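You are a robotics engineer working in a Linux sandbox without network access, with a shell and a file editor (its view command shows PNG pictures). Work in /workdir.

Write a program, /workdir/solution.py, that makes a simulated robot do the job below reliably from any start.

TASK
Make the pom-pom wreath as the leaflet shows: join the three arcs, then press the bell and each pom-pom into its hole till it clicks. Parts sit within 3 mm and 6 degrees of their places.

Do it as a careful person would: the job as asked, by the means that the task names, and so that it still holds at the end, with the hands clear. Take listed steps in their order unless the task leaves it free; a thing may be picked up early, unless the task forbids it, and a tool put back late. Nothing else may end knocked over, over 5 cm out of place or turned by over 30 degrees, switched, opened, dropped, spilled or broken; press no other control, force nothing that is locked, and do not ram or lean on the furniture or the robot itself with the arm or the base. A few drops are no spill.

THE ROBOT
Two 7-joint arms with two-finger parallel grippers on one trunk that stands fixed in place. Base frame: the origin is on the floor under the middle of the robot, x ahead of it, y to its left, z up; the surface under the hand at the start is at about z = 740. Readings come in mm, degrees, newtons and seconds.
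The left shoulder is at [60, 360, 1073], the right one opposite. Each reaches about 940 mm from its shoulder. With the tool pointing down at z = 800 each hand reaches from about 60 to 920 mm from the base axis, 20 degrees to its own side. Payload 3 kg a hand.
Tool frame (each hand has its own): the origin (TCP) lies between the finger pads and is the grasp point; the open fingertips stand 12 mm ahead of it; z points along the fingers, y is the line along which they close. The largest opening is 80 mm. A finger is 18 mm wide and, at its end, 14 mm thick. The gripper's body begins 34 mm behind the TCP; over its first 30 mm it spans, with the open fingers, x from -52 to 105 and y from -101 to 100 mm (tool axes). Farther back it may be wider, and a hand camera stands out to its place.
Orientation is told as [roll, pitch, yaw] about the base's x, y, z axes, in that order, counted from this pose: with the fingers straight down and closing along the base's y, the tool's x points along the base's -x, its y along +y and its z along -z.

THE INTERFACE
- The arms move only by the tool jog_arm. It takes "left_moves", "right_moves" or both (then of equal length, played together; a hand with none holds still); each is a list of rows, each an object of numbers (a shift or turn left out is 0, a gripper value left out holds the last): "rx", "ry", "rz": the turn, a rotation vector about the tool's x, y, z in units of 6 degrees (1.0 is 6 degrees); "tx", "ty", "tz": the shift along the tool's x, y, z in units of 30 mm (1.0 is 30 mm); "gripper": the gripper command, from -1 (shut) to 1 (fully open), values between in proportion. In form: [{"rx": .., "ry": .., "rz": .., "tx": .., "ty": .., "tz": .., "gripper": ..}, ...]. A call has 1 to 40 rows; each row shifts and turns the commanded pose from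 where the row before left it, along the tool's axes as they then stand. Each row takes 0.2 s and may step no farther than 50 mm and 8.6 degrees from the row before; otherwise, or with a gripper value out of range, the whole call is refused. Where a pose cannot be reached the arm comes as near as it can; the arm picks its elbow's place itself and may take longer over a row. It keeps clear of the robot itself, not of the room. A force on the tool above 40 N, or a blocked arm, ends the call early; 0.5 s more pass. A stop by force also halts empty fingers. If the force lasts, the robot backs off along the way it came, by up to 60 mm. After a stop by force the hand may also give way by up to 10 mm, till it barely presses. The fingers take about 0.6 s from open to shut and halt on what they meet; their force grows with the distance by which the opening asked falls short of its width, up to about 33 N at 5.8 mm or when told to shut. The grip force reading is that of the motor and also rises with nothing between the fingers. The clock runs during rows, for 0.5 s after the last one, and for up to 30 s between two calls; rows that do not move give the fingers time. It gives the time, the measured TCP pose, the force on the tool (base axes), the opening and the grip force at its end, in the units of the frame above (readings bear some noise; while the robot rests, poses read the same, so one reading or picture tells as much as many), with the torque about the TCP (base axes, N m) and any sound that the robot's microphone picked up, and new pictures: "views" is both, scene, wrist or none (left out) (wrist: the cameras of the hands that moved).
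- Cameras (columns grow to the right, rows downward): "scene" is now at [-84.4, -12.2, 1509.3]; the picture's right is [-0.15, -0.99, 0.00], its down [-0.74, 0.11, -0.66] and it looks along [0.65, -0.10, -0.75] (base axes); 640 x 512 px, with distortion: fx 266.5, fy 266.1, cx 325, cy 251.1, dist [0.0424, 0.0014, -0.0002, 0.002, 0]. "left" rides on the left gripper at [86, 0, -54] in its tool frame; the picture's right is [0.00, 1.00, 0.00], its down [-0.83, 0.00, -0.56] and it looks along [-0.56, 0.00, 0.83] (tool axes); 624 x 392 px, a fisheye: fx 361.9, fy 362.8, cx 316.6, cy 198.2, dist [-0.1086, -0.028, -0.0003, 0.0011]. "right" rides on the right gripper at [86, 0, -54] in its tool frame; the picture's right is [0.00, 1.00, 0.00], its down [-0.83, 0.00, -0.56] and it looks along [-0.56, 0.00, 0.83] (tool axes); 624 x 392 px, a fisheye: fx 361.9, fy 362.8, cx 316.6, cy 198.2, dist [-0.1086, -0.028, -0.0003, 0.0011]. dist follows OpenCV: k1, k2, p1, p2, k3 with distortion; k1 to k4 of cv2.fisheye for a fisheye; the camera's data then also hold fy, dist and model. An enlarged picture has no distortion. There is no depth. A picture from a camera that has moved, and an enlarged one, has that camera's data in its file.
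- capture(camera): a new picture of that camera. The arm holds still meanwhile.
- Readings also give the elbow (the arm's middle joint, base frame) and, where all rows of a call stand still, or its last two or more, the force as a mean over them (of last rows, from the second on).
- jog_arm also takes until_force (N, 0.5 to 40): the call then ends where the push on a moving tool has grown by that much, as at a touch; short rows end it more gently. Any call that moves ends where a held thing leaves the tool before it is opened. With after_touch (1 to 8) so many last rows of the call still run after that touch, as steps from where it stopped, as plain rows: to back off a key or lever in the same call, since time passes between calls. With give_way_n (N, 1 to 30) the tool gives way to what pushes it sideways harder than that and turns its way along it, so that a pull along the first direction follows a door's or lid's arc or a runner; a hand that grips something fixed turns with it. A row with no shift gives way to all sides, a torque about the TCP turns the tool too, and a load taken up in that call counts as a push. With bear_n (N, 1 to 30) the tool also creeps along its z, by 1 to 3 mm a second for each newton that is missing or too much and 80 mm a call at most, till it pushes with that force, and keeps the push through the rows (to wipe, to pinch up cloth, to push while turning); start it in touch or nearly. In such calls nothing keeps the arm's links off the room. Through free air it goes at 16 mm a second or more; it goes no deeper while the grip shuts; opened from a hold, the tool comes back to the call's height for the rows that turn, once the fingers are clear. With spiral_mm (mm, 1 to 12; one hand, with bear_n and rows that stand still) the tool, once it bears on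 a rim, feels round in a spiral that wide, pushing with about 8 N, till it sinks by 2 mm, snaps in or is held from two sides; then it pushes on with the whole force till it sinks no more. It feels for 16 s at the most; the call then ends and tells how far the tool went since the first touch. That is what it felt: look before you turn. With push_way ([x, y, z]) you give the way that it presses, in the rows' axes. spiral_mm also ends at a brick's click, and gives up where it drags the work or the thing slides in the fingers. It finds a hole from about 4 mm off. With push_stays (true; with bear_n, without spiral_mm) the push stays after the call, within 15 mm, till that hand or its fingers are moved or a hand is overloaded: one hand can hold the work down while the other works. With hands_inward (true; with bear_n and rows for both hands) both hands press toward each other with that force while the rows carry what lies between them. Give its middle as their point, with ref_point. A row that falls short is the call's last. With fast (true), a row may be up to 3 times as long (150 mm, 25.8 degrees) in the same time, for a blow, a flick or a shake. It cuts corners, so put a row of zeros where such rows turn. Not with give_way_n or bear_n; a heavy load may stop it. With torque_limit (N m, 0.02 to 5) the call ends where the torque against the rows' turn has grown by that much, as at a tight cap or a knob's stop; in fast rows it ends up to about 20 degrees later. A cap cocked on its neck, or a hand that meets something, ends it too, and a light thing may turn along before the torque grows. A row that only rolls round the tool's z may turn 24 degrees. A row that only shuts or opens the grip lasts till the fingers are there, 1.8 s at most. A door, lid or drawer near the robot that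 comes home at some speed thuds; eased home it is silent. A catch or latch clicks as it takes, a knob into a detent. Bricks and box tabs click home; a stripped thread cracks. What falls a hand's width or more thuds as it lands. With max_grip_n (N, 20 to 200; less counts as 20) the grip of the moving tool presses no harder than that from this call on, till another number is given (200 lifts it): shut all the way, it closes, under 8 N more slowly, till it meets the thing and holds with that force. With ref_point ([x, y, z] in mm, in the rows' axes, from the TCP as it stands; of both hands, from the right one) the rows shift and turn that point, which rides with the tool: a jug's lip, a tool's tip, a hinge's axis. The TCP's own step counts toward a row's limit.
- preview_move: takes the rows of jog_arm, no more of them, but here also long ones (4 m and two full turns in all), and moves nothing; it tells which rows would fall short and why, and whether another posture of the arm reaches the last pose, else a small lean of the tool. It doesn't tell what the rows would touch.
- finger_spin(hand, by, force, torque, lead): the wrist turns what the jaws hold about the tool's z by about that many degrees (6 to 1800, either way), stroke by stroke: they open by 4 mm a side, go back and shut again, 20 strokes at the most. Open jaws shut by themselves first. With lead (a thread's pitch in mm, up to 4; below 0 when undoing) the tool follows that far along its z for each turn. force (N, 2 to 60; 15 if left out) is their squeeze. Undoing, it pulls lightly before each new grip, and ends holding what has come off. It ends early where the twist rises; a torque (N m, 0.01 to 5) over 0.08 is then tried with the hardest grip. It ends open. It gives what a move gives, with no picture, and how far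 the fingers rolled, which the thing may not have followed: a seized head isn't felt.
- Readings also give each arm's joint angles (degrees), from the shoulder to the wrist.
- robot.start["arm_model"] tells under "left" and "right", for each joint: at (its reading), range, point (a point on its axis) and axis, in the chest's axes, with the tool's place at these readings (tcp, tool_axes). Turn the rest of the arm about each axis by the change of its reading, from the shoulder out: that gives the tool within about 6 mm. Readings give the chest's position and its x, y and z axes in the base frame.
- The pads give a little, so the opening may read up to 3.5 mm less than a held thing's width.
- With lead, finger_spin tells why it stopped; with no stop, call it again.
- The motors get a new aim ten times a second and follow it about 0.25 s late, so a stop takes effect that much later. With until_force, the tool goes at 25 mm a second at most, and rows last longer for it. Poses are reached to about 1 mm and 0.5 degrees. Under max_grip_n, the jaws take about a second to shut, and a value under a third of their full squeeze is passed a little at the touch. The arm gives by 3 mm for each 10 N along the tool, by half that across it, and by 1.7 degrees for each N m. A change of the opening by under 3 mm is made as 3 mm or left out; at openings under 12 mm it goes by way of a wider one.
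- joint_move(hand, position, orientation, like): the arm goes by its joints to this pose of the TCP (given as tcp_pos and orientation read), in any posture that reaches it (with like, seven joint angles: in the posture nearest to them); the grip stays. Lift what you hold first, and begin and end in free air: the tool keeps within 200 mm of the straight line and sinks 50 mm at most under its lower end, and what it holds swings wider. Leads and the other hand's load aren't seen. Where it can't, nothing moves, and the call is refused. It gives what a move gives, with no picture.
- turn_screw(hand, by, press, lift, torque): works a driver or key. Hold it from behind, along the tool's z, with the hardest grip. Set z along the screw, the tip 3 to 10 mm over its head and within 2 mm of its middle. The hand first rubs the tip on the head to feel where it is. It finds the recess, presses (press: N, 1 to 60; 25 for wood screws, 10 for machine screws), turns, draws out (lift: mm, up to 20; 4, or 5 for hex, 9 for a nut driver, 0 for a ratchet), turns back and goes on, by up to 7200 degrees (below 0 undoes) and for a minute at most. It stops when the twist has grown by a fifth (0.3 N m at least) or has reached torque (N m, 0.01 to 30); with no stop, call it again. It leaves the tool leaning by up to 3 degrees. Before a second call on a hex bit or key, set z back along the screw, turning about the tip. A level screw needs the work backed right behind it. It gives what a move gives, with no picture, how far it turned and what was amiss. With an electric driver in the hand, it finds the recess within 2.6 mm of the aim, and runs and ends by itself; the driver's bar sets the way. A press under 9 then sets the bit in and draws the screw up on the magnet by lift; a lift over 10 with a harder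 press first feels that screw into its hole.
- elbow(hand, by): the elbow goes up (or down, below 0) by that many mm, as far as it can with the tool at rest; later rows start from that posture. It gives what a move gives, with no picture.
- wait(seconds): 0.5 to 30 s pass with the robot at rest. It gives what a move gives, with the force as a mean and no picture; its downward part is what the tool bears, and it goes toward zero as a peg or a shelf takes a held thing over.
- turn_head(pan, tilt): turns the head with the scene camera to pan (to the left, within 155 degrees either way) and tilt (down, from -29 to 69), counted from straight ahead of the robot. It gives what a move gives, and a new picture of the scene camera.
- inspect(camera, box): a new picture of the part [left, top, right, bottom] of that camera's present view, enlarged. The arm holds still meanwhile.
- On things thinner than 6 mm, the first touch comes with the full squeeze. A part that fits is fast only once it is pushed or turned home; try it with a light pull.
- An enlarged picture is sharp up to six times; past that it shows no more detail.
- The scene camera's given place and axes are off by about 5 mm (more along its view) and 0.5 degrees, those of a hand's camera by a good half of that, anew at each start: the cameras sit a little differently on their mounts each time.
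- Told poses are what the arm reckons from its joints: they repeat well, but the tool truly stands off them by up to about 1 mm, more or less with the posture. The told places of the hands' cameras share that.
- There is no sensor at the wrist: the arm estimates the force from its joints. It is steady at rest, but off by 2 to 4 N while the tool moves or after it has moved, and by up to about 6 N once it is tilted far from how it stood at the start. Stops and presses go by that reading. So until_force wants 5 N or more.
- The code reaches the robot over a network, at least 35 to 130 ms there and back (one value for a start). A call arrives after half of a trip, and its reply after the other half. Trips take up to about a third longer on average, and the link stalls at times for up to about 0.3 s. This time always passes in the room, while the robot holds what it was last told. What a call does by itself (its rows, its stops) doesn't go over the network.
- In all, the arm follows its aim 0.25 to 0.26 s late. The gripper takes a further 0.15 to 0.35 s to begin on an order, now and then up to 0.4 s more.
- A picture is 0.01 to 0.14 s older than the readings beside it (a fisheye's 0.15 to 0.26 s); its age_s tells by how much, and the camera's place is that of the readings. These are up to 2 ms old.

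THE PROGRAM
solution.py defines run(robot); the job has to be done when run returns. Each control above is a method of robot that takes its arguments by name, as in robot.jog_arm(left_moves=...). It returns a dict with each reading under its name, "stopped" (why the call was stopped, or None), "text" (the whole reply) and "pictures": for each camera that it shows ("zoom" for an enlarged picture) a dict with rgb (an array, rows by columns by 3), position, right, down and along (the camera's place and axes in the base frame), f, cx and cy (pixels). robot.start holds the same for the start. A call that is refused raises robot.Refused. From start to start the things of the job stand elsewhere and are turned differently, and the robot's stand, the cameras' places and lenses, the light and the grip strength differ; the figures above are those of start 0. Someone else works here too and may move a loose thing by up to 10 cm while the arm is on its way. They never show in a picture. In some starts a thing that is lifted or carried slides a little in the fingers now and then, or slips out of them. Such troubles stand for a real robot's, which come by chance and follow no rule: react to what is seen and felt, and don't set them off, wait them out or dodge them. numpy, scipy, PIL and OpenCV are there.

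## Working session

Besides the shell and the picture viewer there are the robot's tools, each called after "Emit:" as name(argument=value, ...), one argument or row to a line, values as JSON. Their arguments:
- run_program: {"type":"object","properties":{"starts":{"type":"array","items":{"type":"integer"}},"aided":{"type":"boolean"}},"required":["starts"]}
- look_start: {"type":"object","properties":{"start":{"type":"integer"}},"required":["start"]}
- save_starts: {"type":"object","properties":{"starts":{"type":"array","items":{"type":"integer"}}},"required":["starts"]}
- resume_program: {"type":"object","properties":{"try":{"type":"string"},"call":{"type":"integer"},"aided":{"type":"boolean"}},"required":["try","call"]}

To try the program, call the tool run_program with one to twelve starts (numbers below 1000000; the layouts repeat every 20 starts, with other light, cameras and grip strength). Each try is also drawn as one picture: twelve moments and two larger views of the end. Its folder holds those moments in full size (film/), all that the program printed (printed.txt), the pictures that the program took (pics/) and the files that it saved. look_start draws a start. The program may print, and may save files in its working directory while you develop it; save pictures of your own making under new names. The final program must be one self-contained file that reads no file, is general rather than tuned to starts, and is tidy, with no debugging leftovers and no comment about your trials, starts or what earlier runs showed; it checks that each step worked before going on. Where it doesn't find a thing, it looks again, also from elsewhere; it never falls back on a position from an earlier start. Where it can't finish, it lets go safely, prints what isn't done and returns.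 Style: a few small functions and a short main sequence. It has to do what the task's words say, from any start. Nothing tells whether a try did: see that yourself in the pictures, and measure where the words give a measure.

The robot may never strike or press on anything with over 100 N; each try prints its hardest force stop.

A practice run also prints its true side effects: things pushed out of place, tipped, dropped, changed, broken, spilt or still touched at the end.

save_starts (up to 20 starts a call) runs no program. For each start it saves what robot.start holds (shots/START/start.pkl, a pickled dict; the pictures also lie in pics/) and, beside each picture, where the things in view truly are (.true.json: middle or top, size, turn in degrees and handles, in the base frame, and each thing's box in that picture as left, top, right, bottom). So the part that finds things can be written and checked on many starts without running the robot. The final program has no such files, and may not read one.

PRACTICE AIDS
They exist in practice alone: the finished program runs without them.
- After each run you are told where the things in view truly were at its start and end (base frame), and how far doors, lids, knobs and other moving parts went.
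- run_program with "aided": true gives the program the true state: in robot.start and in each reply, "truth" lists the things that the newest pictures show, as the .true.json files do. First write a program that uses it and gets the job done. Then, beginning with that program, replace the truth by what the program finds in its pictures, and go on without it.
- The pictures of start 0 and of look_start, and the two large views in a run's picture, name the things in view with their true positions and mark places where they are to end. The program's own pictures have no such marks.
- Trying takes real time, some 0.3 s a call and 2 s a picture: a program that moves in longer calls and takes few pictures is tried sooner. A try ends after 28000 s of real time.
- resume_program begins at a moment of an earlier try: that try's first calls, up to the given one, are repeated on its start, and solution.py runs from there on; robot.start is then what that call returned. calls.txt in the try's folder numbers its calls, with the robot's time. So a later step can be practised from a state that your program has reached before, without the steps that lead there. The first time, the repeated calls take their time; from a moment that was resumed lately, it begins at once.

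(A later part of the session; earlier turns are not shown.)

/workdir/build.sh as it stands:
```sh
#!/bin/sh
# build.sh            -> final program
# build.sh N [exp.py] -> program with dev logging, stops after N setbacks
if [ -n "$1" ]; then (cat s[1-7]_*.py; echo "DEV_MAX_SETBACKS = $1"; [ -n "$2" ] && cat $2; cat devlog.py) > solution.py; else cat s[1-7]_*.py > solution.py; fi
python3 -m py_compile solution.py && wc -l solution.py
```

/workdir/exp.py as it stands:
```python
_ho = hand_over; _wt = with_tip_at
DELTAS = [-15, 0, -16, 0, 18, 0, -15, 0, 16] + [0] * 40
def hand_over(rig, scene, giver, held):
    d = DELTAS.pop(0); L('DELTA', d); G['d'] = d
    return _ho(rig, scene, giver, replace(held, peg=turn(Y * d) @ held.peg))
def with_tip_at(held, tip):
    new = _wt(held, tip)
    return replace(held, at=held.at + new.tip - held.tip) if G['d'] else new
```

View /workdir/runs/043_start112/film.png

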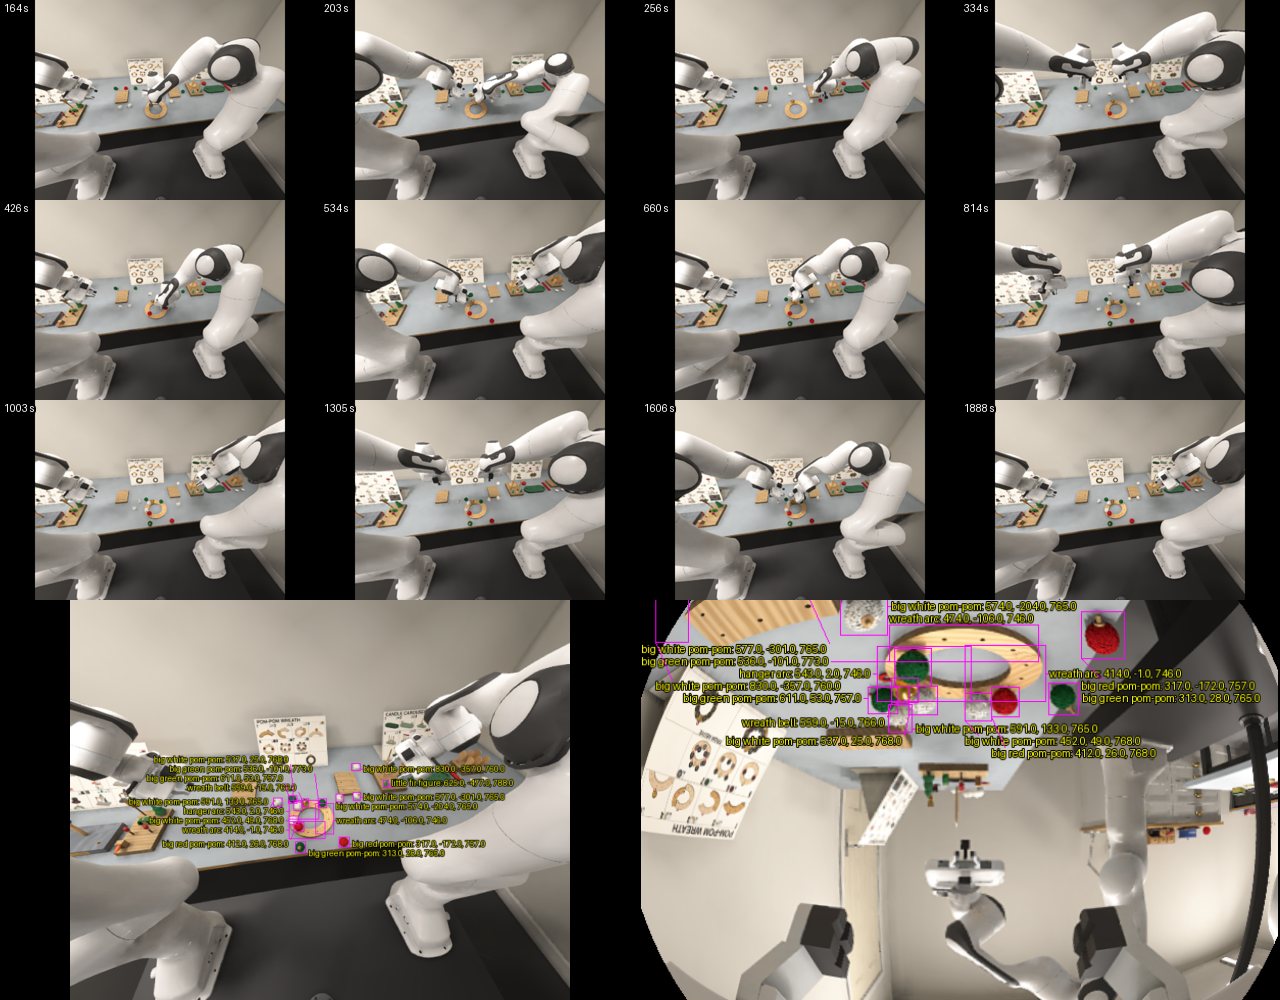

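```bash
cd /workdir && sed -n 1,60p runs/043_start112/log.txt | cut -c1-170; ls runs/043_start112/pics | grep png | head -50 | tr '\n' ' '
```

```text
 630.8 c321 stand_clear
 630.8 c321 fit_ball white 1
 638.6 c324   observe white True [536.3 306.5 760.3] moved [ 0.2 -0.9  0.1] peg 3 el 3 turned 5 True 1003
 638.6 c324      truth [544.0, 308.0, 760.0] el 0 err [-1.7 -1.1  0.6]
 644.8 c328   grasped left [569.8 309.1 761.7] [  -0.2    0.  -177.1] err [ 0.1  0.7 -0.6] w 4.9 cost -10
 644.8 c328 DELTA -15
 651.8 c331   taker sees [-0.2 -0.1 -1.3]
 664.3 c338   TRUE white right tilt 14 yaw 121.0 toolx -45 c [-1.4  0.2 -0.3] off [-3.5  0.8 -3.4]
 664.3 c338   tip right [ 1.5  0.8 28.7] off [-3.5  0.8 -3.4]
 664.3 c338   lean [9. 0.] at [-7.1  0.8  0.7]
 666.7 c340   RESIDUAL [14]
 666.7 c340   fit find_hole 3 [1 5 7] moved [ 0.  -0.8 -0.7] [ 0.  -0.1 -0.7]
 671.2 c343    jog press right [0.2 1.1 6.5] [0.1 0.1 0.1] F [-2.1, 0.6, 9.6] w 38.0 
 672.6 c344    jog press right [1.  1.3 5.1] [ 0.3 -0.1  0. ] F [-4.7, 0.4, 16.9] w 38.0 
 674.0 c345    jog press right [1.3 1.5 4.6] [0.3 0.1 0.2] F [-7.7, -3.2, 27.2] w 38.0 
 674.9 c346    jog press right [1.4 1.6 4.3] [ 0.4 -0.   0.1] F [-7.9, -3.5, 28.1] w 38.0 
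 675.7 c347    jog press right [1.7 1.2 4.6] [0.2 0.  0.1] F [-1.4, 0.3, 2.3] w 38.0 
 675.7 c347   press False short 4.3 yaw 123
 681.2 c351 SETBACK the white pom-pom did not click ['fit_ball']
 681.2 c351 stand_clear
 713.4 c366 survey [([474.0, -38.0], 31, 3, True)] w484,124 w542,-213 w543,217 w682,0 w790,-180 w827,-363
 713.4 c366 fit_ball white 1
 728.6 c368   observe white True [ 541.9 -213.5  759. ] moved [-0.4 -0.1 -0.3] peg -86 el 3 turned 5 True 919
 728.6 c368      truth [542.0, -220.0, 760.0] el 0 err [ 0.3  0.5 -0.7]
 734.8 c372   grasped right [ 544.8 -246.8  760.5] [-0.2 -0.2 94.6] err [ 0.3  0.1 -0.5] w 4.9 cost -11
 734.8 c372 DELTA 0
 740.5 c375   taker sees [-0.9 -0.2  1.8]
 753.9 c383   TRUE white left tilt 2 yaw -44.0 toolx 136 c [0.9 0.3 2.3] off [ 1.5 -0.4  1.4]
 753.9 c383   tip left [ 6.5 -0.4 33.6] off [ 1.5 -0.4  1.4]
 753.9 c383   lean [12.3 -0.4] at [ 1.1 -0.2  0.7]
 756.3 c385   RESIDUAL [1]
 756.3 c385   fit find_hole 3 [ 1  3  9 11] moved [-0.6 -0.5  0.6] [-0.3  0.1 -1.3]
 760.8 c388    jog press left [ 0.7 -0.8 10.6] [-0.3 -0.1 -0.1] F [-3.8, 1.1, 14.9] w 38.0 
 761.5 c389    jog press left [ 0.6 -0.7 10.9] [-0.3 -0.2 -0.1] F [-1.4, -1.1, 0.6] w 38.0 
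 761.5 c389   press False short 10.6 yaw -45
 764.7 c391    jog press left [ 0.2 -0.6  5. ] [ 0.3  0.2 -0.2] F [-1.7, 0.0, 5.5] w 38.0 
 766.1 c392    jog press left [ 0.8 -0.8 -0.8] [ 0.3  0.2 -0.2] F [-1.8, 1.0, 5.3] w 38.0 ['heard: snap']
 766.9 c393    jog press left [ 0.8 -0.8 -0.8] [ 0.2  0.3 -0.2] F [-0.6, 0.0, -0.5] w 38.0 
 766.9 c393   press True short -0.8 yaw -45
 769.3 c395 fit_ball white 3
 772.2 c397   observe white True [543.8 218.1 759.3] moved [ 0.4  0.3 -0.5] peg 119 el 4 turned 8 True 933
 772.2 c397      truth [541.0, 225.0, 760.0] el 0 err [-0.1 -1.6 -0.3]
 778.3 c401   grasped left [528.1 247.4 760.9] [  0.2   0.1 -61. ] err [ 0.6 -0.  -0.4] w 4.9 cost -11
 778.3 c401 DELTA -16
 784.0 c404   taker sees [-0.4 -0.1 -0.6]
 797.1 c411   tip NONE
 797.1 c411 SETBACK the peg does not show ['fit_ball']
 797.1 c411 stand_clear
 802.1 c414    jog stand_clear right [ 530.9 -235.7  772.9]  F [0.5, -0.9, 1.6] w 38.9 ['touch']
 836.0 c431 survey [([474.0, -38.0], 30, 3, True)] w484,124 w497,-278 w682,0 w789,-180 w826,-363
 836.0 c431 fit_ball white 3
 852.2 c433   observe white True [682.1  -0.4 759.7] moved [ 0.  -0.2  0.4] peg 127 el 2 turned 0 True 1089
 852.2 c433      truth [678.0, 5.0, 760.0] el 0 err [ 0.5 -0.6 -0.1]
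 858.3 c437   grasped left [662.4  26.4 761. ] [ -0.1   0.  -53.3] err [ 0.3 -0.  -0.7] w 4.7 cost -10
 858.3 c437 DELTA 0
 864.5 c440   taker sees [-0.2  0.   0. ]
 876.8 c446   unwind left [-121.8, 43.8, 101.9] [-26.6, -7.5, 2.5] 
 881.2 c448   TRUE white right tilt 1 yaw 15.0 toolx -165 c [ 0.4 -0.9  0.2] off [ 0.2 -0.5  0.2]
 881.2 c448   tip right [ 5.2 -0.5 32.3] off [ 0.2 -0.5  0.2]
 881.2 c448   lean [9. 0.] at [ 0.3 -0.5  0.6]
372_left.png 379_right.png 387_right.png 389_right.png 404_left.png 404_right.png 406_left.png 406_right.png 409_left.png 409_right.png 411_left.png 411_right.png 413_left.png 413_right.png 415_left.png 415_right.png 418_right.png 426_left.png 434_left.png 436_left.png 448_left.png 456_right.png 463_right.png 472_left.png 472_right.png 475_left.png 475_right.png 477_left.png 477_right.png 479_left.png 479_right.png 481_left.png 481_right.png 483_left.png 483_right.png 486_left.png 494_right.png 502_right.png 504_right.png 514_right.png 522_left.png 536_left.png 536_right.png 538_left.png 538_right.png 540_left.png 540_right.png 543_left.png 543_right.png 545_left.png 
```

```bash
cd /workdir; sed -i 's/^DELTAS = .*/DELTAS = [-15, 0, 0, -14, 0, 17, 0, 0, -15, 0, 16, 0, -14, 0, -14, 0, 18] + [0] * 40/' exp.py && ./build.sh 16 exp.py
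```

```text
1808 solution.py
```

Emit:
run_program(
  starts=[112,81,70],
  aided=true,
)

```text
start 112: the program ran to its end; ended at 3026 s after 1430 calls; force stops 0; side effects: none; picture: runs/044_start112/film.png
truly, at the start (base frame, mm): hanger arc middle [776.0, 40.0, 746.0], turned -75.0 degrees; wreath arc middle [604.0, 122.0, 746.0], turned -7.0 degrees; wreath arc middle [684.0, -126.0, 746.0], turned -178.0 degrees; big white pom-pom middle [669.0, 126.0, 772.0], turned -104.0 degrees; wreath bell middle [844.0, -241.0, 758.0], turned 78.0 degrees; big white pom-pom middle [586.0, 160.0, 772.0], turned 32.0 degrees; big green pom-pom middle [676.0, -386.0, 760.0], turned -56.0 degrees; big white pom-pom middle [785.0, -176.0, 760.0], turned 140.0 degrees; big red pom-pom middle [825.0, 291.0, 760.0], turned 53.0 degrees; big white pom-pom middle [678.0, 5.0, 760.0], turned 126.0 degrees; big green pom-pom middle [834.0, 396.0, 760.0], turned -74.0 degrees; big white pom-pom middle [830.0, -357.0, 760.0], turned -30.0 degrees; big red pom-pom middle [692.0, -191.0, 759.0], turned -88.0 degrees; big white pom-pom middle [542.0, -220.0, 760.0], turned -86.0 degrees; big green pom-pom middle [807.0, 178.0, 760.0], turned 75.0 degrees; pom-pom block middle [695.0, -270.0, 751.0], turned -90.0 degrees
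truly, at the end (base frame, mm): hanger arc middle [544.0, 2.0, 746.0], turned -59.0 degrees; wreath arc middle [477.0, -108.0, 746.0], turned -179.0 degrees; wreath arc middle [415.0, -4.0, 746.0], turned 60.0 degrees; big white pom-pom middle [414.0, -102.0, 769.0], turned 92.0 degrees; wreath bell middle [561.0, -15.0, 765.0], turned -121.0 degrees; big white pom-pom middle [532.0, -249.0, 766.0], turned 45.0 degrees; big green pom-pom middle [391.0, -62.0, 768.0], turned 104.0 degrees; big white pom-pom middle [391.0, -16.0, 768.0], turned -105.0 degrees; big red pom-pom middle [454.0, -124.0, 768.0], turned -29.0 degrees; big white pom-pom middle [452.0, 46.0, 768.0], turned 16.0 degrees; big green pom-pom middle [539.0, -101.0, 768.0], turned -112.0 degrees; big white pom-pom middle [499.0, -124.0, 768.0], turned -84.0 degrees; big red pom-pom middle [413.0, 24.0, 768.0], turned -89.0 degrees; big white pom-pom middle [538.0, 24.0, 768.0], turned -44.0 degrees; big green pom-pom middle [498.0, 47.0, 768.0], turned -122.0 degrees; pom-pom block middle [695.0, -270.0, 751.0], turned -90.0 degrees
Setback: the arm was stopped: stopped in row 8 (left hand): the force on the tool changed by as much as was asked; the commanded pose now lies on the row's line, as far along as the tool got.
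Setback: the arc has slid in the fingers.
Setback: the bell did not click.
Setback: the peg does not show.
Setback: the green pom-pom did not click.
Setback: the peg does not show.
Setback: the peg does not find its hole.
Setback: the peg does not show.
Setback: the peg does not find its hole.
Setback: the peg of a white pom-pom cannot be reached.
Setback: the peg of a white pom-pom cannot be reached.
Setback: the peg of a white pom-pom cannot be reached.
Setback: the peg of a white pom-pom cannot be reached.
Setback: the peg of a white pom-pom cannot be reached.
Setback: the peg of a white pom-pom cannot be reached.
Setback: the peg of a white pom-pom cannot be reached.
SystemError: too many setbacks: the peg of a white pom-pom cannot be reached
time 3026.2 misses 55

start 81: the program ran to its end; ended at 1985 s after 853 calls; force stops 0; side effects: none; picture: runs/044_start81/film.png
truly, at the start (base frame, mm): hanger arc middle [676.0, -109.0, 746.0], turned -75.0 degrees; wreath arc middle [531.0, 29.0, 746.0], turned 21.0 degrees; wreath arc middle [600.0, -282.0, 746.0], turned 175.0 degrees; big white pom-pom middle [620.0, 111.0, 760.0], turned 162.0 degrees; wreath bell middle [627.0, -533.0, 758.0], turned 123.0 degrees; big white pom-pom middle [425.0, -45.0, 760.0], turned 72.0 degrees; big green pom-pom middle [538.0, -556.0, 760.0], turned -151.0 degrees; big white pom-pom middle [436.0, -292.0, 760.0], turned -159.0 degrees; big red pom-pom middle [749.0, -45.0, 757.0], turned 64.0 degrees; big white pom-pom middle [626.0, -34.0, 772.0], turned 103.0 degrees; big green pom-pom middle [350.0, 96.0, 757.0], turned 76.0 degrees; big white pom-pom middle [752.0, -479.0, 760.0], turned -17.0 degrees; big red pom-pom middle [720.0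, -402.0, 760.0], turned 13.0 degrees; big white pom-pom middle [649.0, -296.0, 772.0], turned 21.0 degrees; big green pom-pom middle [556.0, -145.0, 760.0], turned -118.0 degrees; pom-pom block middle [513.0, 174.0, 751.0], turned -71.0 degrees
truly, at the end (base frame, mm): hanger arc middle [409.0, -160.0, 746.0], turned 179.0 degrees; wreath arc middle [471.0, -47.0, 746.0], turned -61.0 degrees; wreath arc middle [350.0, -46.0, 746.0], turned 59.0 degrees; big white pom-pom middle [620.0, 111.0, 760.0], turned 162.0 degrees; wreath bell middle [386.0, -166.0, 766.0], turned 0.0 degrees; big white pom-pom middle [542.0, 325.0, 760.0], turned -150.0 degrees; big green pom-pom middle [538.0, -556.0, 760.0], turned -151.0 degrees; big white pom-pom middle [436.0, -292.0, 760.0], turned -159.0 degrees; big red pom-pom middle [496.0, -60.0, 768.0], turned 148.0 degrees; big white pom-pom middle [597.0, -215.0, 760.0], turned -146.0 degrees; big green pom-pom middle [350.0, 96.0, 757.0], turned 76.0 degrees; big white pom-pom middle [752.0, -479.0, 760.0], turned -17.0 degrees; big red pom-pom middle [558.0, 65.0, 766.0], turned -47.0 degrees; big white pom-pom middle [451.0, -530.0, 760.0], turned -180.0 degrees; big green pom-pom middle [532.0, -268.0, 760.0], turned 2.0 degrees; tall fir tree middle [490.0, 520.0, 798.0], turned -90.0 degrees
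Setback: the white pom-pom is not where it was seen.
Setback: the peg met neither its hole nor the wood beside it.
Setback: the peg met neither its hole nor the wood beside it.
Setback: the peg does not show.
Setback: the peg of a red pom-pom cannot be reached.
Setback: the peg of a red pom-pom cannot be reached.
Setback: the peg of a red pom-pom cannot be reached.
Setback: the peg of a red pom-pom cannot be reached.
Setback: the peg of a red pom-pom cannot be reached.
Setback: the peg of a red pom-pom cannot be reached.
Setback: the peg of a red pom-pom cannot be reached.
Setback: the peg of a red pom-pom cannot be reached.
Setback: the peg of a red pom-pom cannot be reached.
Setback: the peg of a red pom-pom cannot be reached.
Not done: hole 8 lacks its red pom-pom; hole 2 lacks its green pom-pom; hole 6 lacks its green pom-pom; hole 10 lacks its green pom-pom; hole 1 lacks its white pom-pom; hole 3 lacks its white pom-pom; hole 5 lacks its white pom-pom; hole 7 lacks its white pom-pom; hole 9 lacks its white pom-pom; hole 11 lacks its white pom-pom.
time 1984.5 misses 7

start 70: the program ran to its end; ended at 2646 s after 1192 calls; force stops 0; side effects: none; picture: runs/044_start70/film.png
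truly, at the start (base frame, mm): hanger arc middle [786.0, -3.0, 746.0], turned -82.0 degrees; wreath arc middle [608.0, 87.0, 746.0], turned -7.0 degrees; wreath arc middle [684.0, -176.0, 746.0], turned -178.0 degrees; big white pom-pom middle [821.0, 51.0, 760.0], turned 160.0 degrees; wreath bell middle [649.0, -402.0, 758.0], turned -166.0 degrees; big white pom-pom middle [647.0, 355.0, 760.0], turned -152.0 degrees; big green pom-pom middle [848.0, -299.0, 760.0], turned 105.0 degrees; big white pom-pom middle [747.0, -405.0, 760.0], turned -177.0 degrees; big red pom-pom middle [853.0, 165.0, 760.0], turned 90.0 degrees; big white pom-pom middle [493.0, 165.0, 760.0], turned 42.0 degrees; big green pom-pom middle [632.0, 113.0, 772.0], turned 113.0 degrees; big white pom-pom middle [693.0, -208.0, 772.0], turned 156.0 degrees; big red pom-pom middle [824.0, -242.0, 760.0], turned -171.0 degrees; big white pom-pom middle [542.0, -235.0, 760.0], turned 95.0 degrees; big green pom-pom middle [683.0, -140.0, 757.0], turned 61.0 degrees; pom-pom block middle [695.0, 260.0, 751.0], turned -90.0 degrees
truly, at the end (base frame, mm): hanger arc middle [547.0, -84.0, 746.0], turned -124.0 degrees; wreath arc middle [486.0, 29.0, 746.0], turned -4.0 degrees; wreath arc middle [419.0, -71.0, 746.0], turned 116.0 degrees; big white pom-pom middle [538.0, -250.0, 766.0], turned 49.0 degrees; wreath bell middle [539.0, -107.0, 765.0], turned -153.0 degrees; big white pom-pom middle [415.0, -98.0, 768.0], turned 117.0 degrees; big green pom-pom middle [453.0, -123.0, 768.0], turned 55.0 degrees; big white pom-pom middle [464.0, 46.0, 768.0], turned -169.0 degrees; big red pom-pom middle [395.0, -57.0, 768.0], turned 127.0 degrees; big white pom-pom middle [565.0, -68.0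, 768.0], turned -62.0 degrees; big green pom-pom middle [568.0, -23.0, 768.0], turned -58.0 degrees; big white pom-pom middle [548.0, 17.0, 768.0], turned -50.0 degrees; big red pom-pom middle [510.0, 43.0, 768.0], turned -18.0 degrees; big white pom-pom middle [398.0, -12.0, 768.0], turned 75.0 degrees; big green pom-pom middle [424.0, 27.0, 768.0], turned -31.0 degrees; pom-pom block middle [695.0, -320.0, 751.0], turned -90.0 degrees
Setback: the arm was stopped: stopped in row 4 (left hand): the held thing left the tool; the commanded pose is now the measured one.
Setback: the bell did not click.
Setback: the peg does not show.
Setback: the green pom-pom did not click.
Setback: the peg does not show.
Setback: the arm was stopped: stopped in row 7 (left hand): the held thing left the tool; the commanded pose is now the measured one.
Setback: the peg does not show.
Setback: the peg does not show.
Setback: the white pom-pom did not click.
Setback: the white pom-pom is not where it was seen.
Setback: the peg of a white pom-pom cannot be reached.
Setback: the peg of a white pom-pom cannot be reached.
Setback: the peg of a white pom-pom cannot be reached.
Setback: the peg of a white pom-pom cannot be reached.
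Setback: the peg of a white pom-pom cannot be reached.
Setback: the peg of a white pom-pom cannot be reached.
SystemError: too many setbacks: the peg of a white pom-pom cannot be reached
time 2646.3 misses 16
```

```bash
cd /workdir && cp final_038.py solution.py; for s in 112 81 70; do echo == $s; grep -h 'DELTA [^0]\|RESIDUAL .[0-9][0-9]\|  press False\|SETBACK\|tip NONE\|Error\|survey' runs/044_start$s/log.txt | cut -c1-190; done
```

```text
== 112
  26.8 c13 survey [([682.0, -58.0], 272, 1, False), ([700.0, 21.0], 14, 1, True), ([597.0, 52.0], 84, 1, False)] b843,-246 r699,-190 r819,285 g672,-379 g804,172 g832,402 w542,-213 w588,153 w
  56.2 c17 SETBACK the arm was stopped: stopped in row 8 (left hand): the force on the tool changed by as much as was asked; the commanded pose now lies on the row's line, as far along as th
  92.1 c33 survey [([682.0, -58.0], 272, 1, False), ([676.0, 101.0], 14, 1, True), ([597.0, 52.0], 84, 1, False)] b843,-246 r698,-190 r819,285 g672,-379 g804,171 g832,402 w542,-213 w588,153 
 184.5 c75 SETBACK the arc has slid in the fingers ['join_arc', 'join_arc']
 225.2 c94 survey [([682.0, -58.0], 272, 1, False), ([585.0, 527.0], 232, 1, False), ([471.0, -39.0], 30, 1, True)] b843,-246 r699,-190 r820,285 g805,171 g832,402 g672,-379? w537,308 w542,-2
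 378.4 c157 DELTA -15
 401.9 c169   RESIDUAL [13]
 411.7 c177   press False short 4.7 yaw -76
 416.9 c181 SETBACK the bell did not click ['fit_ball']
 450.7 c196 survey [([472.0, -40.0], 29, 3, True)] b554,160 r698,-190 r819,284 g671,-379 g804,171 g832,402 w537,308 w542,-213 w543,218 w681,0 w789,-180 w826,-363
 522.8 c229   press False short 9.0 yaw -76
 625.2 c287 DELTA -14
 645.3 c298   tip NONE
 645.3 c298 SETBACK the peg does not show ['fit_ball']
 686.1 c318 survey [([472.0, -40.0], 30, 3, True)] r500,-338 g804,171 g832,402 g671,-379? w537,308 w542,-213 w542,218 w682,0 w789,-180 w826,-363
 761.0 c351   press False short 8.4 yaw -16
 765.0 c354   press False short 8.9 yaw -16
 802.5 c377 DELTA 17
 824.3 c389   RESIDUAL [17]
 833.7 c396   press False short 3.6 yaw 165
 839.2 c400 SETBACK the green pom-pom did not click ['fit_ball']
 870.8 c415 survey [([476.0, -40.0], 30, 3, True)] g405,122 g671,-379 g832,402 w537,308 w542,-213 w542,218 w682,0 w789,-180 w827,-363
1111.9 c534 DELTA -15
1132.8 c545   tip NONE
1132.8 c545 SETBACK the peg does not show ['fit_ball']
1171.8 c565 survey [([478.0, -38.0], 29, 3, True)] g490,-329 w536,308 w542,-213 w543,218 w682,0 w789,-180 w827,-363
1260.6 c607 DELTA 16
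1282.3 c619   RESIDUAL [17]
1287.5 c623   press False short 8.3 yaw 134
1291.5 c626   press False short 9.0 yaw 134
1295.5 c629   press False short 8.8 yaw 134
1299.5 c632   press False short 9.9 yaw 134
1303.5 c635   press False short 9.5 yaw 134
1307.5 c638   press False short 9.8 yaw 134
1311.7 c641   press False short 8.9 yaw 134
1315.8 c644   press False short 9.8 yaw 134
1322.2 c649   RESIDUAL [17]
1327.5 c653   press False short 8.7 yaw 136
1332.2 c656   press False short 9.1 yaw 136
1337.0 c659   press False short 7.5 yaw 136
1341.0 c662   press False short 10.3 yaw 136
1345.0 c665   press False short 9.4 yaw 136
1349.0 c668   press False short 10.3 yaw 136
1353.0 c671   press False short 9.2 yaw 136
1357.0 c674   press False short 9.7 yaw 136
1363.2 c679   RESIDUAL [16]
1368.4 c683   press False short 8.5 yaw 137
1372.4 c686   press False short 8.9 yaw 137
1376.4 c689   press False short 8.7 yaw 137
1380.4 c692   press False short 8.9 yaw 137
1384.6 c695   press False short 8.5 yaw 137
1388.6 c698   press False short 9.4 yaw 137
1392.6 c701   press False short 8.1 yaw 137
1396.8 c704   press False short 10.0 yaw 137
1398.1 c705 SETBACK the peg does not find its hole ['fit_ball']
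1439.9 c725 survey [([480.0, -34.0], 35, 3, True)] w542,-213 w542,218 w577,-273 w681,0 w789,-180 w826,-363
1502.0 c757 DELTA -14
1520.5 c767   tip NONE
1520.5 c767 SETBACK the peg does not show ['fit_ball']
1561.3 c787 survey [([480.0, -32.0], 34, 3, True)] w575,-273 w682,0 w789,-180 w827,-363 w505,-237?
1629.9 c820 DELTA -14
1652.8 c832   RESIDUAL [13]
1662.6 c840   press False short 4.0 yaw -101
1785.2 c904 DELTA 18
1808.6 c916   RESIDUAL [19]
1813.9 c920   press False short 8.2 yaw -161
1817.8 c923   press False short 9.0 yaw -161
1821.8 c926   press False short 8.8 yaw -161
1826.0 c929   press False short 9.3 yaw -161
1830.0 c932   press False short 8.9 yaw -161
1834.0 c935   press False short 9.5 yaw -161
1838.0 c938   press False short 9.2 yaw -161
1842.0 c941   press False short 9.4 yaw -161
1848.2 c946   RESIDUAL [19]
1853.5 c950   press False short 9.1 yaw -161
1857.5 c953   press False short 8.9 yaw -161
1861.4 c956   press False short 8.5 yaw -161
1865.4 c959   press False short 9.6 yaw -161
1869.4 c962   press False short 9.0 yaw -161
1873.4 c965   press False short 9.4 yaw -161
1877.4 c968   press False short 9.0 yaw -161
1881.4 c971   press False short 9.5 yaw -161
1887.6 c976   RESIDUAL [19]
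1892.9 c980   press False short 8.7 yaw -161
1896.8 c983   press False short 9.2 yaw -161
1900.8 c986   press False short 8.9 yaw -161
1904.8 c989   press False short 9.7 yaw -161
1908.8 c992   press False short 9.2 yaw -161
1912.9 c995   press False short 9.4 yaw -161
1916.9 c998   press False short 9.2 yaw -161
1920.9 c1001   press False short 9.4 yaw -161
1922.1 c1002 SETBACK the peg does not find its hole ['fit_ball']
1964.7 c1022 survey [([476.0, -38.0], 31, 3, True)] w549,130 w509,-236?
2037.2 c1054   press False short 8.2 yaw -164
2130.9 c1093 SETBACK the peg of a white pom-pom cannot be reached ['fit_ball']
2170.5 c1109 survey [([476.0, -40.0], 31, 3, True)] w528,-245?
2261.0 c1141 SETBACK the peg of a white pom-pom cannot be reached ['fit_ball']
2299.4 c1157 survey [([476.0, -38.0], 30, 3, True)] w529,-249?
2389.2 c1189 SETBACK the peg of a white pom-pom cannot be reached ['fit_ball']
2428.6 c1205 survey [([476.0, -38.0], 31, 3, True)] w530,-248?
2518.4 c1237 SETBACK the peg of a white pom-pom cannot be reached ['fit_ball']
2555.6 c1253 survey [([476.0, -40.0], 31, 3, True)] w530,-248?
2646.7 c1285 SETBACK the peg of a white pom-pom cannot be reached ['fit_ball']
2683.0 c1301 survey [([476.0, -40.0], 31, 3, True)] w531,-248?
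2772.4 c1333 SETBACK the peg of a white pom-pom cannot be reached ['fit_ball']
2809.1 c1349 survey [([476.0, -40.0], 31, 3, True)] w532,-248?
2900.6 c1382 SETBACK the peg of a white pom-pom cannot be reached ['fit_ball']
2937.1 c1398 survey [([476.0, -38.0], 30, 3, True)] w531,-249?
3026.2 c1430 SETBACK the peg of a white pom-pom cannot be reached ['fit_ball']
3026.2 c1430 SystemError: too many setbacks: the peg of a white pom-pom cannot be reached
== 81
  27.3 c13 survey [([556.0, -38.0], 110, 1, False), ([601.0, -131.0], 16, 1, True), ([605.0, -214.0], 266, 1, False)] b631,-539 r714,-404 r748,-40 g353,99 g559,-140 g543,-554 w422,-52 w442,-
  53.4 c15 SETBACK the white pom-pom is not where it was seen ['lay_hanger', 'lay_ball_aside']
  88.3 c31 survey [([556.0, -36.0], 110, 1, False), ([602.0, -131.0], 14, 1, True), ([607.0, -214.0], 264, 1, False)] b631,-539 r714,-404 r749,-40 g353,99 g559,-140 g543,-555 w385,-142 w442,
 291.9 c124 DELTA -15
 318.5 c137   RESIDUAL [16]
 324.1 c141   press False short 10.5 yaw -14
 334.7 c149   press False short -5.1 yaw -14
 334.7 c149 SETBACK the peg met neither its hole nor the wood beside it ['fit_ball']
 377.2 c169 survey [([418.0, -84.0], 273, 3, True)] b534,84 r713,-404 r748,-40 g353,99 g532,-262 g543,-555 w442,-290 w544,318 w600,-221 w625,108 w745,-477 w451,-523
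 456.6 c202   press False short 9.3 yaw 169
 460.6 c205   press False short 8.9 yaw 169
 464.7 c208   press False short 8.1 yaw 169
 468.8 c211   press False short 7.7 yaw 169
 479.1 c219   press False short -7.9 yaw 169
 479.1 c219 SETBACK the peg met neither its hole nor the wood beside it ['fit_ball']
 521.1 c238 survey [([410.0, -82.0], 270, 3, True)] b601,-300 r713,-404 r749,-40? g353,99 g532,-262 g544,-554 w442,-291 w544,318 w600,-221 w625,108 w745,-478 w451,-523?
 623.5 c282 DELTA -14
 642.9 c292   tip NONE
 642.9 c292 SETBACK the peg does not show ['fit_ball']
 683.2 c312 survey [([410.0, -82.0], 269, 3, True)] r748,-40 r556,60? g353,99 g532,-262 g543,-555 w442,-290 w600,-220 w625,108 w451,-523 w544,317 w745,-478?
 835.3 c383 SETBACK the peg of a red pom-pom cannot be reached ['fit_ball']
 866.6 c398 survey [([410.0, -82.0], 269, 3, True)] r554,60? g532,-262 g353,99? g544,-554 w442,-291 w544,318 w600,-221 w625,108 w745,-478 w451,-523
 961.1 c435 SETBACK the peg of a red pom-pom cannot be reached ['fit_ball']
 991.8 c450 survey [([410.0, -82.0], 269, 3, True)] r554,58? g353,99 g532,-262 g543,-555 w442,-291 w544,317 w600,-220 w625,108 w746,-478 w451,-523?
1084.4 c487 SETBACK the peg of a red pom-pom cannot be reached ['fit_ball']
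1120.2 c502 survey [([410.0, -82.0], 269, 3, True)] r556,60? g353,99 g531,-262 g543,-555 w442,-290 w544,318 w600,-220 w625,108 w745,-478 w451,-523
1211.1 c539 SETBACK the peg of a red pom-pom cannot be reached ['fit_ball']
1240.8 c554 survey [([410.0, -82.0], 269, 3, True)] r552,58? g353,99 g532,-262 g544,-554? w442,-290 w544,318 w600,-221 w625,108 w745,-478 w451,-523?
1337.5 c591 SETBACK the peg of a red pom-pom cannot be reached ['fit_ball']
1371.0 c606 survey [([410.0, -82.0], 270, 3, True)] r556,59? g353,99 g532,-262 g543,-555 w443,-290 w600,-220 w625,107 w745,-478 w544,317 w451,-523?
1464.5 c643 SETBACK the peg of a red pom-pom cannot be reached ['fit_ball']
1498.3 c658 survey [([410.0, -82.0], 269, 3, True)] r554,60? g353,99 g531,-262 g543,-554 w442,-291 w544,318 w600,-221 w625,108 w745,-477 w451,-523
1596.2 c695 SETBACK the peg of a red pom-pom cannot be reached ['fit_ball']
1626.1 c710 survey [([410.0, -82.0], 270, 3, True)] r553,58? g353,99 g532,-262 g543,-554? w442,-290 w544,317 w600,-220 w625,108 w745,-478 w451,-523?
1722.2 c747 SETBACK the peg of a red pom-pom cannot be reached ['fit_ball']
1756.7 c762 survey [([410.0, -82.0], 269, 3, True)] r556,60? g353,99 g532,-262 g543,-555 w442,-290 w544,318 w600,-221 w625,107 w745,-478 w451,-523
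1852.6 c799 SETBACK the peg of a red pom-pom cannot be reached ['fit_ball']
1885.3 c814 survey [([410.0, -82.0], 269, 3, True)] r552,58? g353,99 g531,-262 g543,-554 w442,-291 w544,318 w600,-221 w625,108 w746,-478 w451,-523
1980.2 c851 SETBACK the peg of a red pom-pom cannot be reached ['fit_ball']
== 70
  28.3 c13 survey [([709.0, -14.0], 8, 1, True), ([682.0, -108.0], 272, 1, False), ([599.0, 18.0], 84, 1, False)] b655,-400 r829,-241 r851,157 g631,106 g676,-137 g849,-304 w486,159 w542,-242
  82.2 c30 SETBACK the arm was stopped: stopped in row 4 (left hand): the held thing left the tool; the commanded pose is now the measured one ['lay_hanger', 'carry_arc']
 119.7 c46 survey [([680.0, 19.0], 4, 1, True), ([682.0, -108.0], 272, 1, False), ([599.0, 18.0], 84, 1, False)] b655,-401 r829,-241 r851,157 g631,106 g677,-137 g849,-303 w487,159 w529,246 w
 268.1 c119 DELTA -15
 290.7 c131   RESIDUAL [14]
 299.7 c138   press False short 5.1 yaw -134
 304.9 c142 SETBACK the bell did not click ['fit_ball']
 337.6 c157 survey [([472.0, -44.0], 331, 3, True)] b650,-37 r829,-241 r851,157 g535,336 g677,-137 g850,-305 w486,159 w529,246 w532,-325 w542,-242 w651,356 w752,-404
 408.8 c190   press False short 7.6 yaw 45
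 489.1 c238 DELTA -14
 506.2 c248   tip NONE
 506.2 c248 SETBACK the peg does not show ['fit_ball']
 546.0 c267 survey [([474.0, -44.0], 330, 3, True)] r582,-227 g535,336 g676,-137 g849,-305 w486,159 w529,246 w532,-325 w540,-240 w651,356 w752,-404
 617.6 c298 DELTA 17
 638.1 c310   RESIDUAL [17]
 648.4 c318   press False short 4.3 yaw 105
 654.7 c322 SETBACK the green pom-pom did not click ['fit_ball']
 688.4 c337 survey [([474.0, -44.0], 330, 3, True)] g545,33 g676,-137 g849,-304 w486,159 w529,246 w532,-325 w538,-242 w651,356 w752,-404
 763.5 c370   press False short 7.8 yaw 105
 865.0 c429 DELTA -15
 886.4 c439   tip NONE
 886.4 c439 SETBACK the peg does not show ['fit_ball']
 927.4 c459 survey [([476.0, -44.0], 330, 3, True)] g527,192 w477,167 w529,245 w532,-325 w538,-242 w651,356 w752,-404
1018.4 c501 DELTA 16
1020.2 c502 SETBACK the arm was stopped: stopped in row 7 (left hand): the held thing left the tool; the commanded pose is now the measured one ['fit_ball', 'hand_over']
1050.5 c517 survey [([476.0, -44.0], 330, 3, True)] w491,97 w529,246 w532,-325 w538,-242 w650,356 w752,-404
1137.3 c559 DELTA -14
1163.2 c570   tip NONE
1163.2 c570 SETBACK the peg does not show ['fit_ball']
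1203.6 c589 survey [([476.0, -46.0], 330, 3, True)] w532,-325 w538,-243 w651,356 w752,-404 w611,-203?
1276.0 c622 DELTA -14
1301.8 c633   tip NONE
1301.8 c633 SETBACK the peg does not show ['fit_ball']
1342.2 c653 survey [([476.0, -44.0], 329, 3, True)] w487,191 w651,356 w752,-404 w611,-203?
1435.2 c695 DELTA 18
1456.7 c707   RESIDUAL [19]
1461.9 c711   press False short 9.1 yaw 74
1465.9 c714   press False short 8.8 yaw 74
1469.9 c717   press False short 7.9 yaw 74
1474.2 c720   press False short 9.3 yaw 74
1478.2 c723   press False short 8.0 yaw 74
1482.2 c726   press False short 8.1 yaw 74
1486.2 c729   press False short 7.8 yaw 74
1490.3 c732   press False short 7.5 yaw 74
1496.5 c737   RESIDUAL [29]
1505.3 c744   press False short 4.5 yaw 62
1514.5 c751   press False short 2.4 yaw 62
1524.4 c759   press False short 0.5 yaw 62
1528.2 c762 SETBACK the white pom-pom did not click ['fit_ball']
1561.6 c778 survey [([480.0, -42.0], 326, 3, True)] w651,356 w403,-5? w611,-203?
1600.2 c790 SETBACK the white pom-pom is not where it was seen ['fit_ball']
1633.5 c805 survey [([480.0, -42.0], 326, 3, True)] w465,142 w651,356 w610,-201?
1711.3 c839   press False short 9.4 yaw -109
1866.8 c914 SETBACK the peg of a white pom-pom cannot be reached ['fit_ball']
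1900.2 c929 survey [([480.0, -42.0], 326, 3, True)] w538,-251?
1994.9 c961 SETBACK the peg of a white pom-pom cannot be reached ['fit_ball']
2029.1 c976 survey [([480.0, -42.0], 326, 3, True)] w537,-250?
2123.9 c1008 SETBACK the peg of a white pom-pom cannot be reached ['fit_ball']
2162.9 c1024 survey [([480.0, -42.0], 326, 3, True)] w535,-250?
2250.9 c1048 SETBACK the peg of a white pom-pom cannot be reached ['fit_ball']
2290.6 c1064 survey [([480.0, -40.0], 327, 3, True)] w538,-249?
2384.6 c1096 SETBACK the peg of a white pom-pom cannot be reached ['fit_ball']
2421.3 c1112 survey [([482.0, -42.0], 327, 3, True)] w537,-250?
2515.3 c1144 SETBACK the peg of a white pom-pom cannot be reached ['fit_ball']
2552.9 c1160 survey [([480.0, -42.0], 326, 3, True)] w537,-251?
2646.3 c1192 SETBACK the peg of a white pom-pom cannot be reached ['fit_ball']
2646.3 c1192 SystemError: too many setbacks: the peg of a white pom-pom cannot be reached
```

```bash
cd /workdir && wc -l s*.py && cat build.sh && cat exp.py
```

```text
   307 s1_base.py
   283 s2_survey.py
   231 s3_close.py
   122 s4_rig.py
   209 s5_plan.py
   441 s6_skills.py
    62 s7_main.py
  1645 solution.py
     5 sub.py
  3305 total
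#!/bin/sh
# build.sh            -> final program
# build.sh N [exp.py] -> program with dev logging, stops after N setbacks
if [ -n "$1" ]; then (cat s[1-7]_*.py; echo "DEV_MAX_SETBACKS = $1"; [ -n "$2" ] && cat $2; cat devlog.py) > solution.py; else cat s[1-7]_*.py > solution.py; fi
python3 -m py_compile solution.py && wc -l solution.py
_ho = hand_over; _wt = with_tip_at
DELTAS = [-15, 0, 0, -14, 0, 17, 0, 0, -15, 0, 16, 0, -14, 0, -14, 0, 18] + [0] * 40
def hand_over(rig, scene, giver, held):
    d = DELTAS.pop(0); L('DELTA', d); G['d'] = d
    return _ho(rig, scene, giver, replace(held, peg=turn(Y * d) @ held.peg))
def with_tip_at(held, tip):
    new = _wt(held, tip)
    return replace(held, at=held.at + new.tip - held.tip) if G['d'] else new
```

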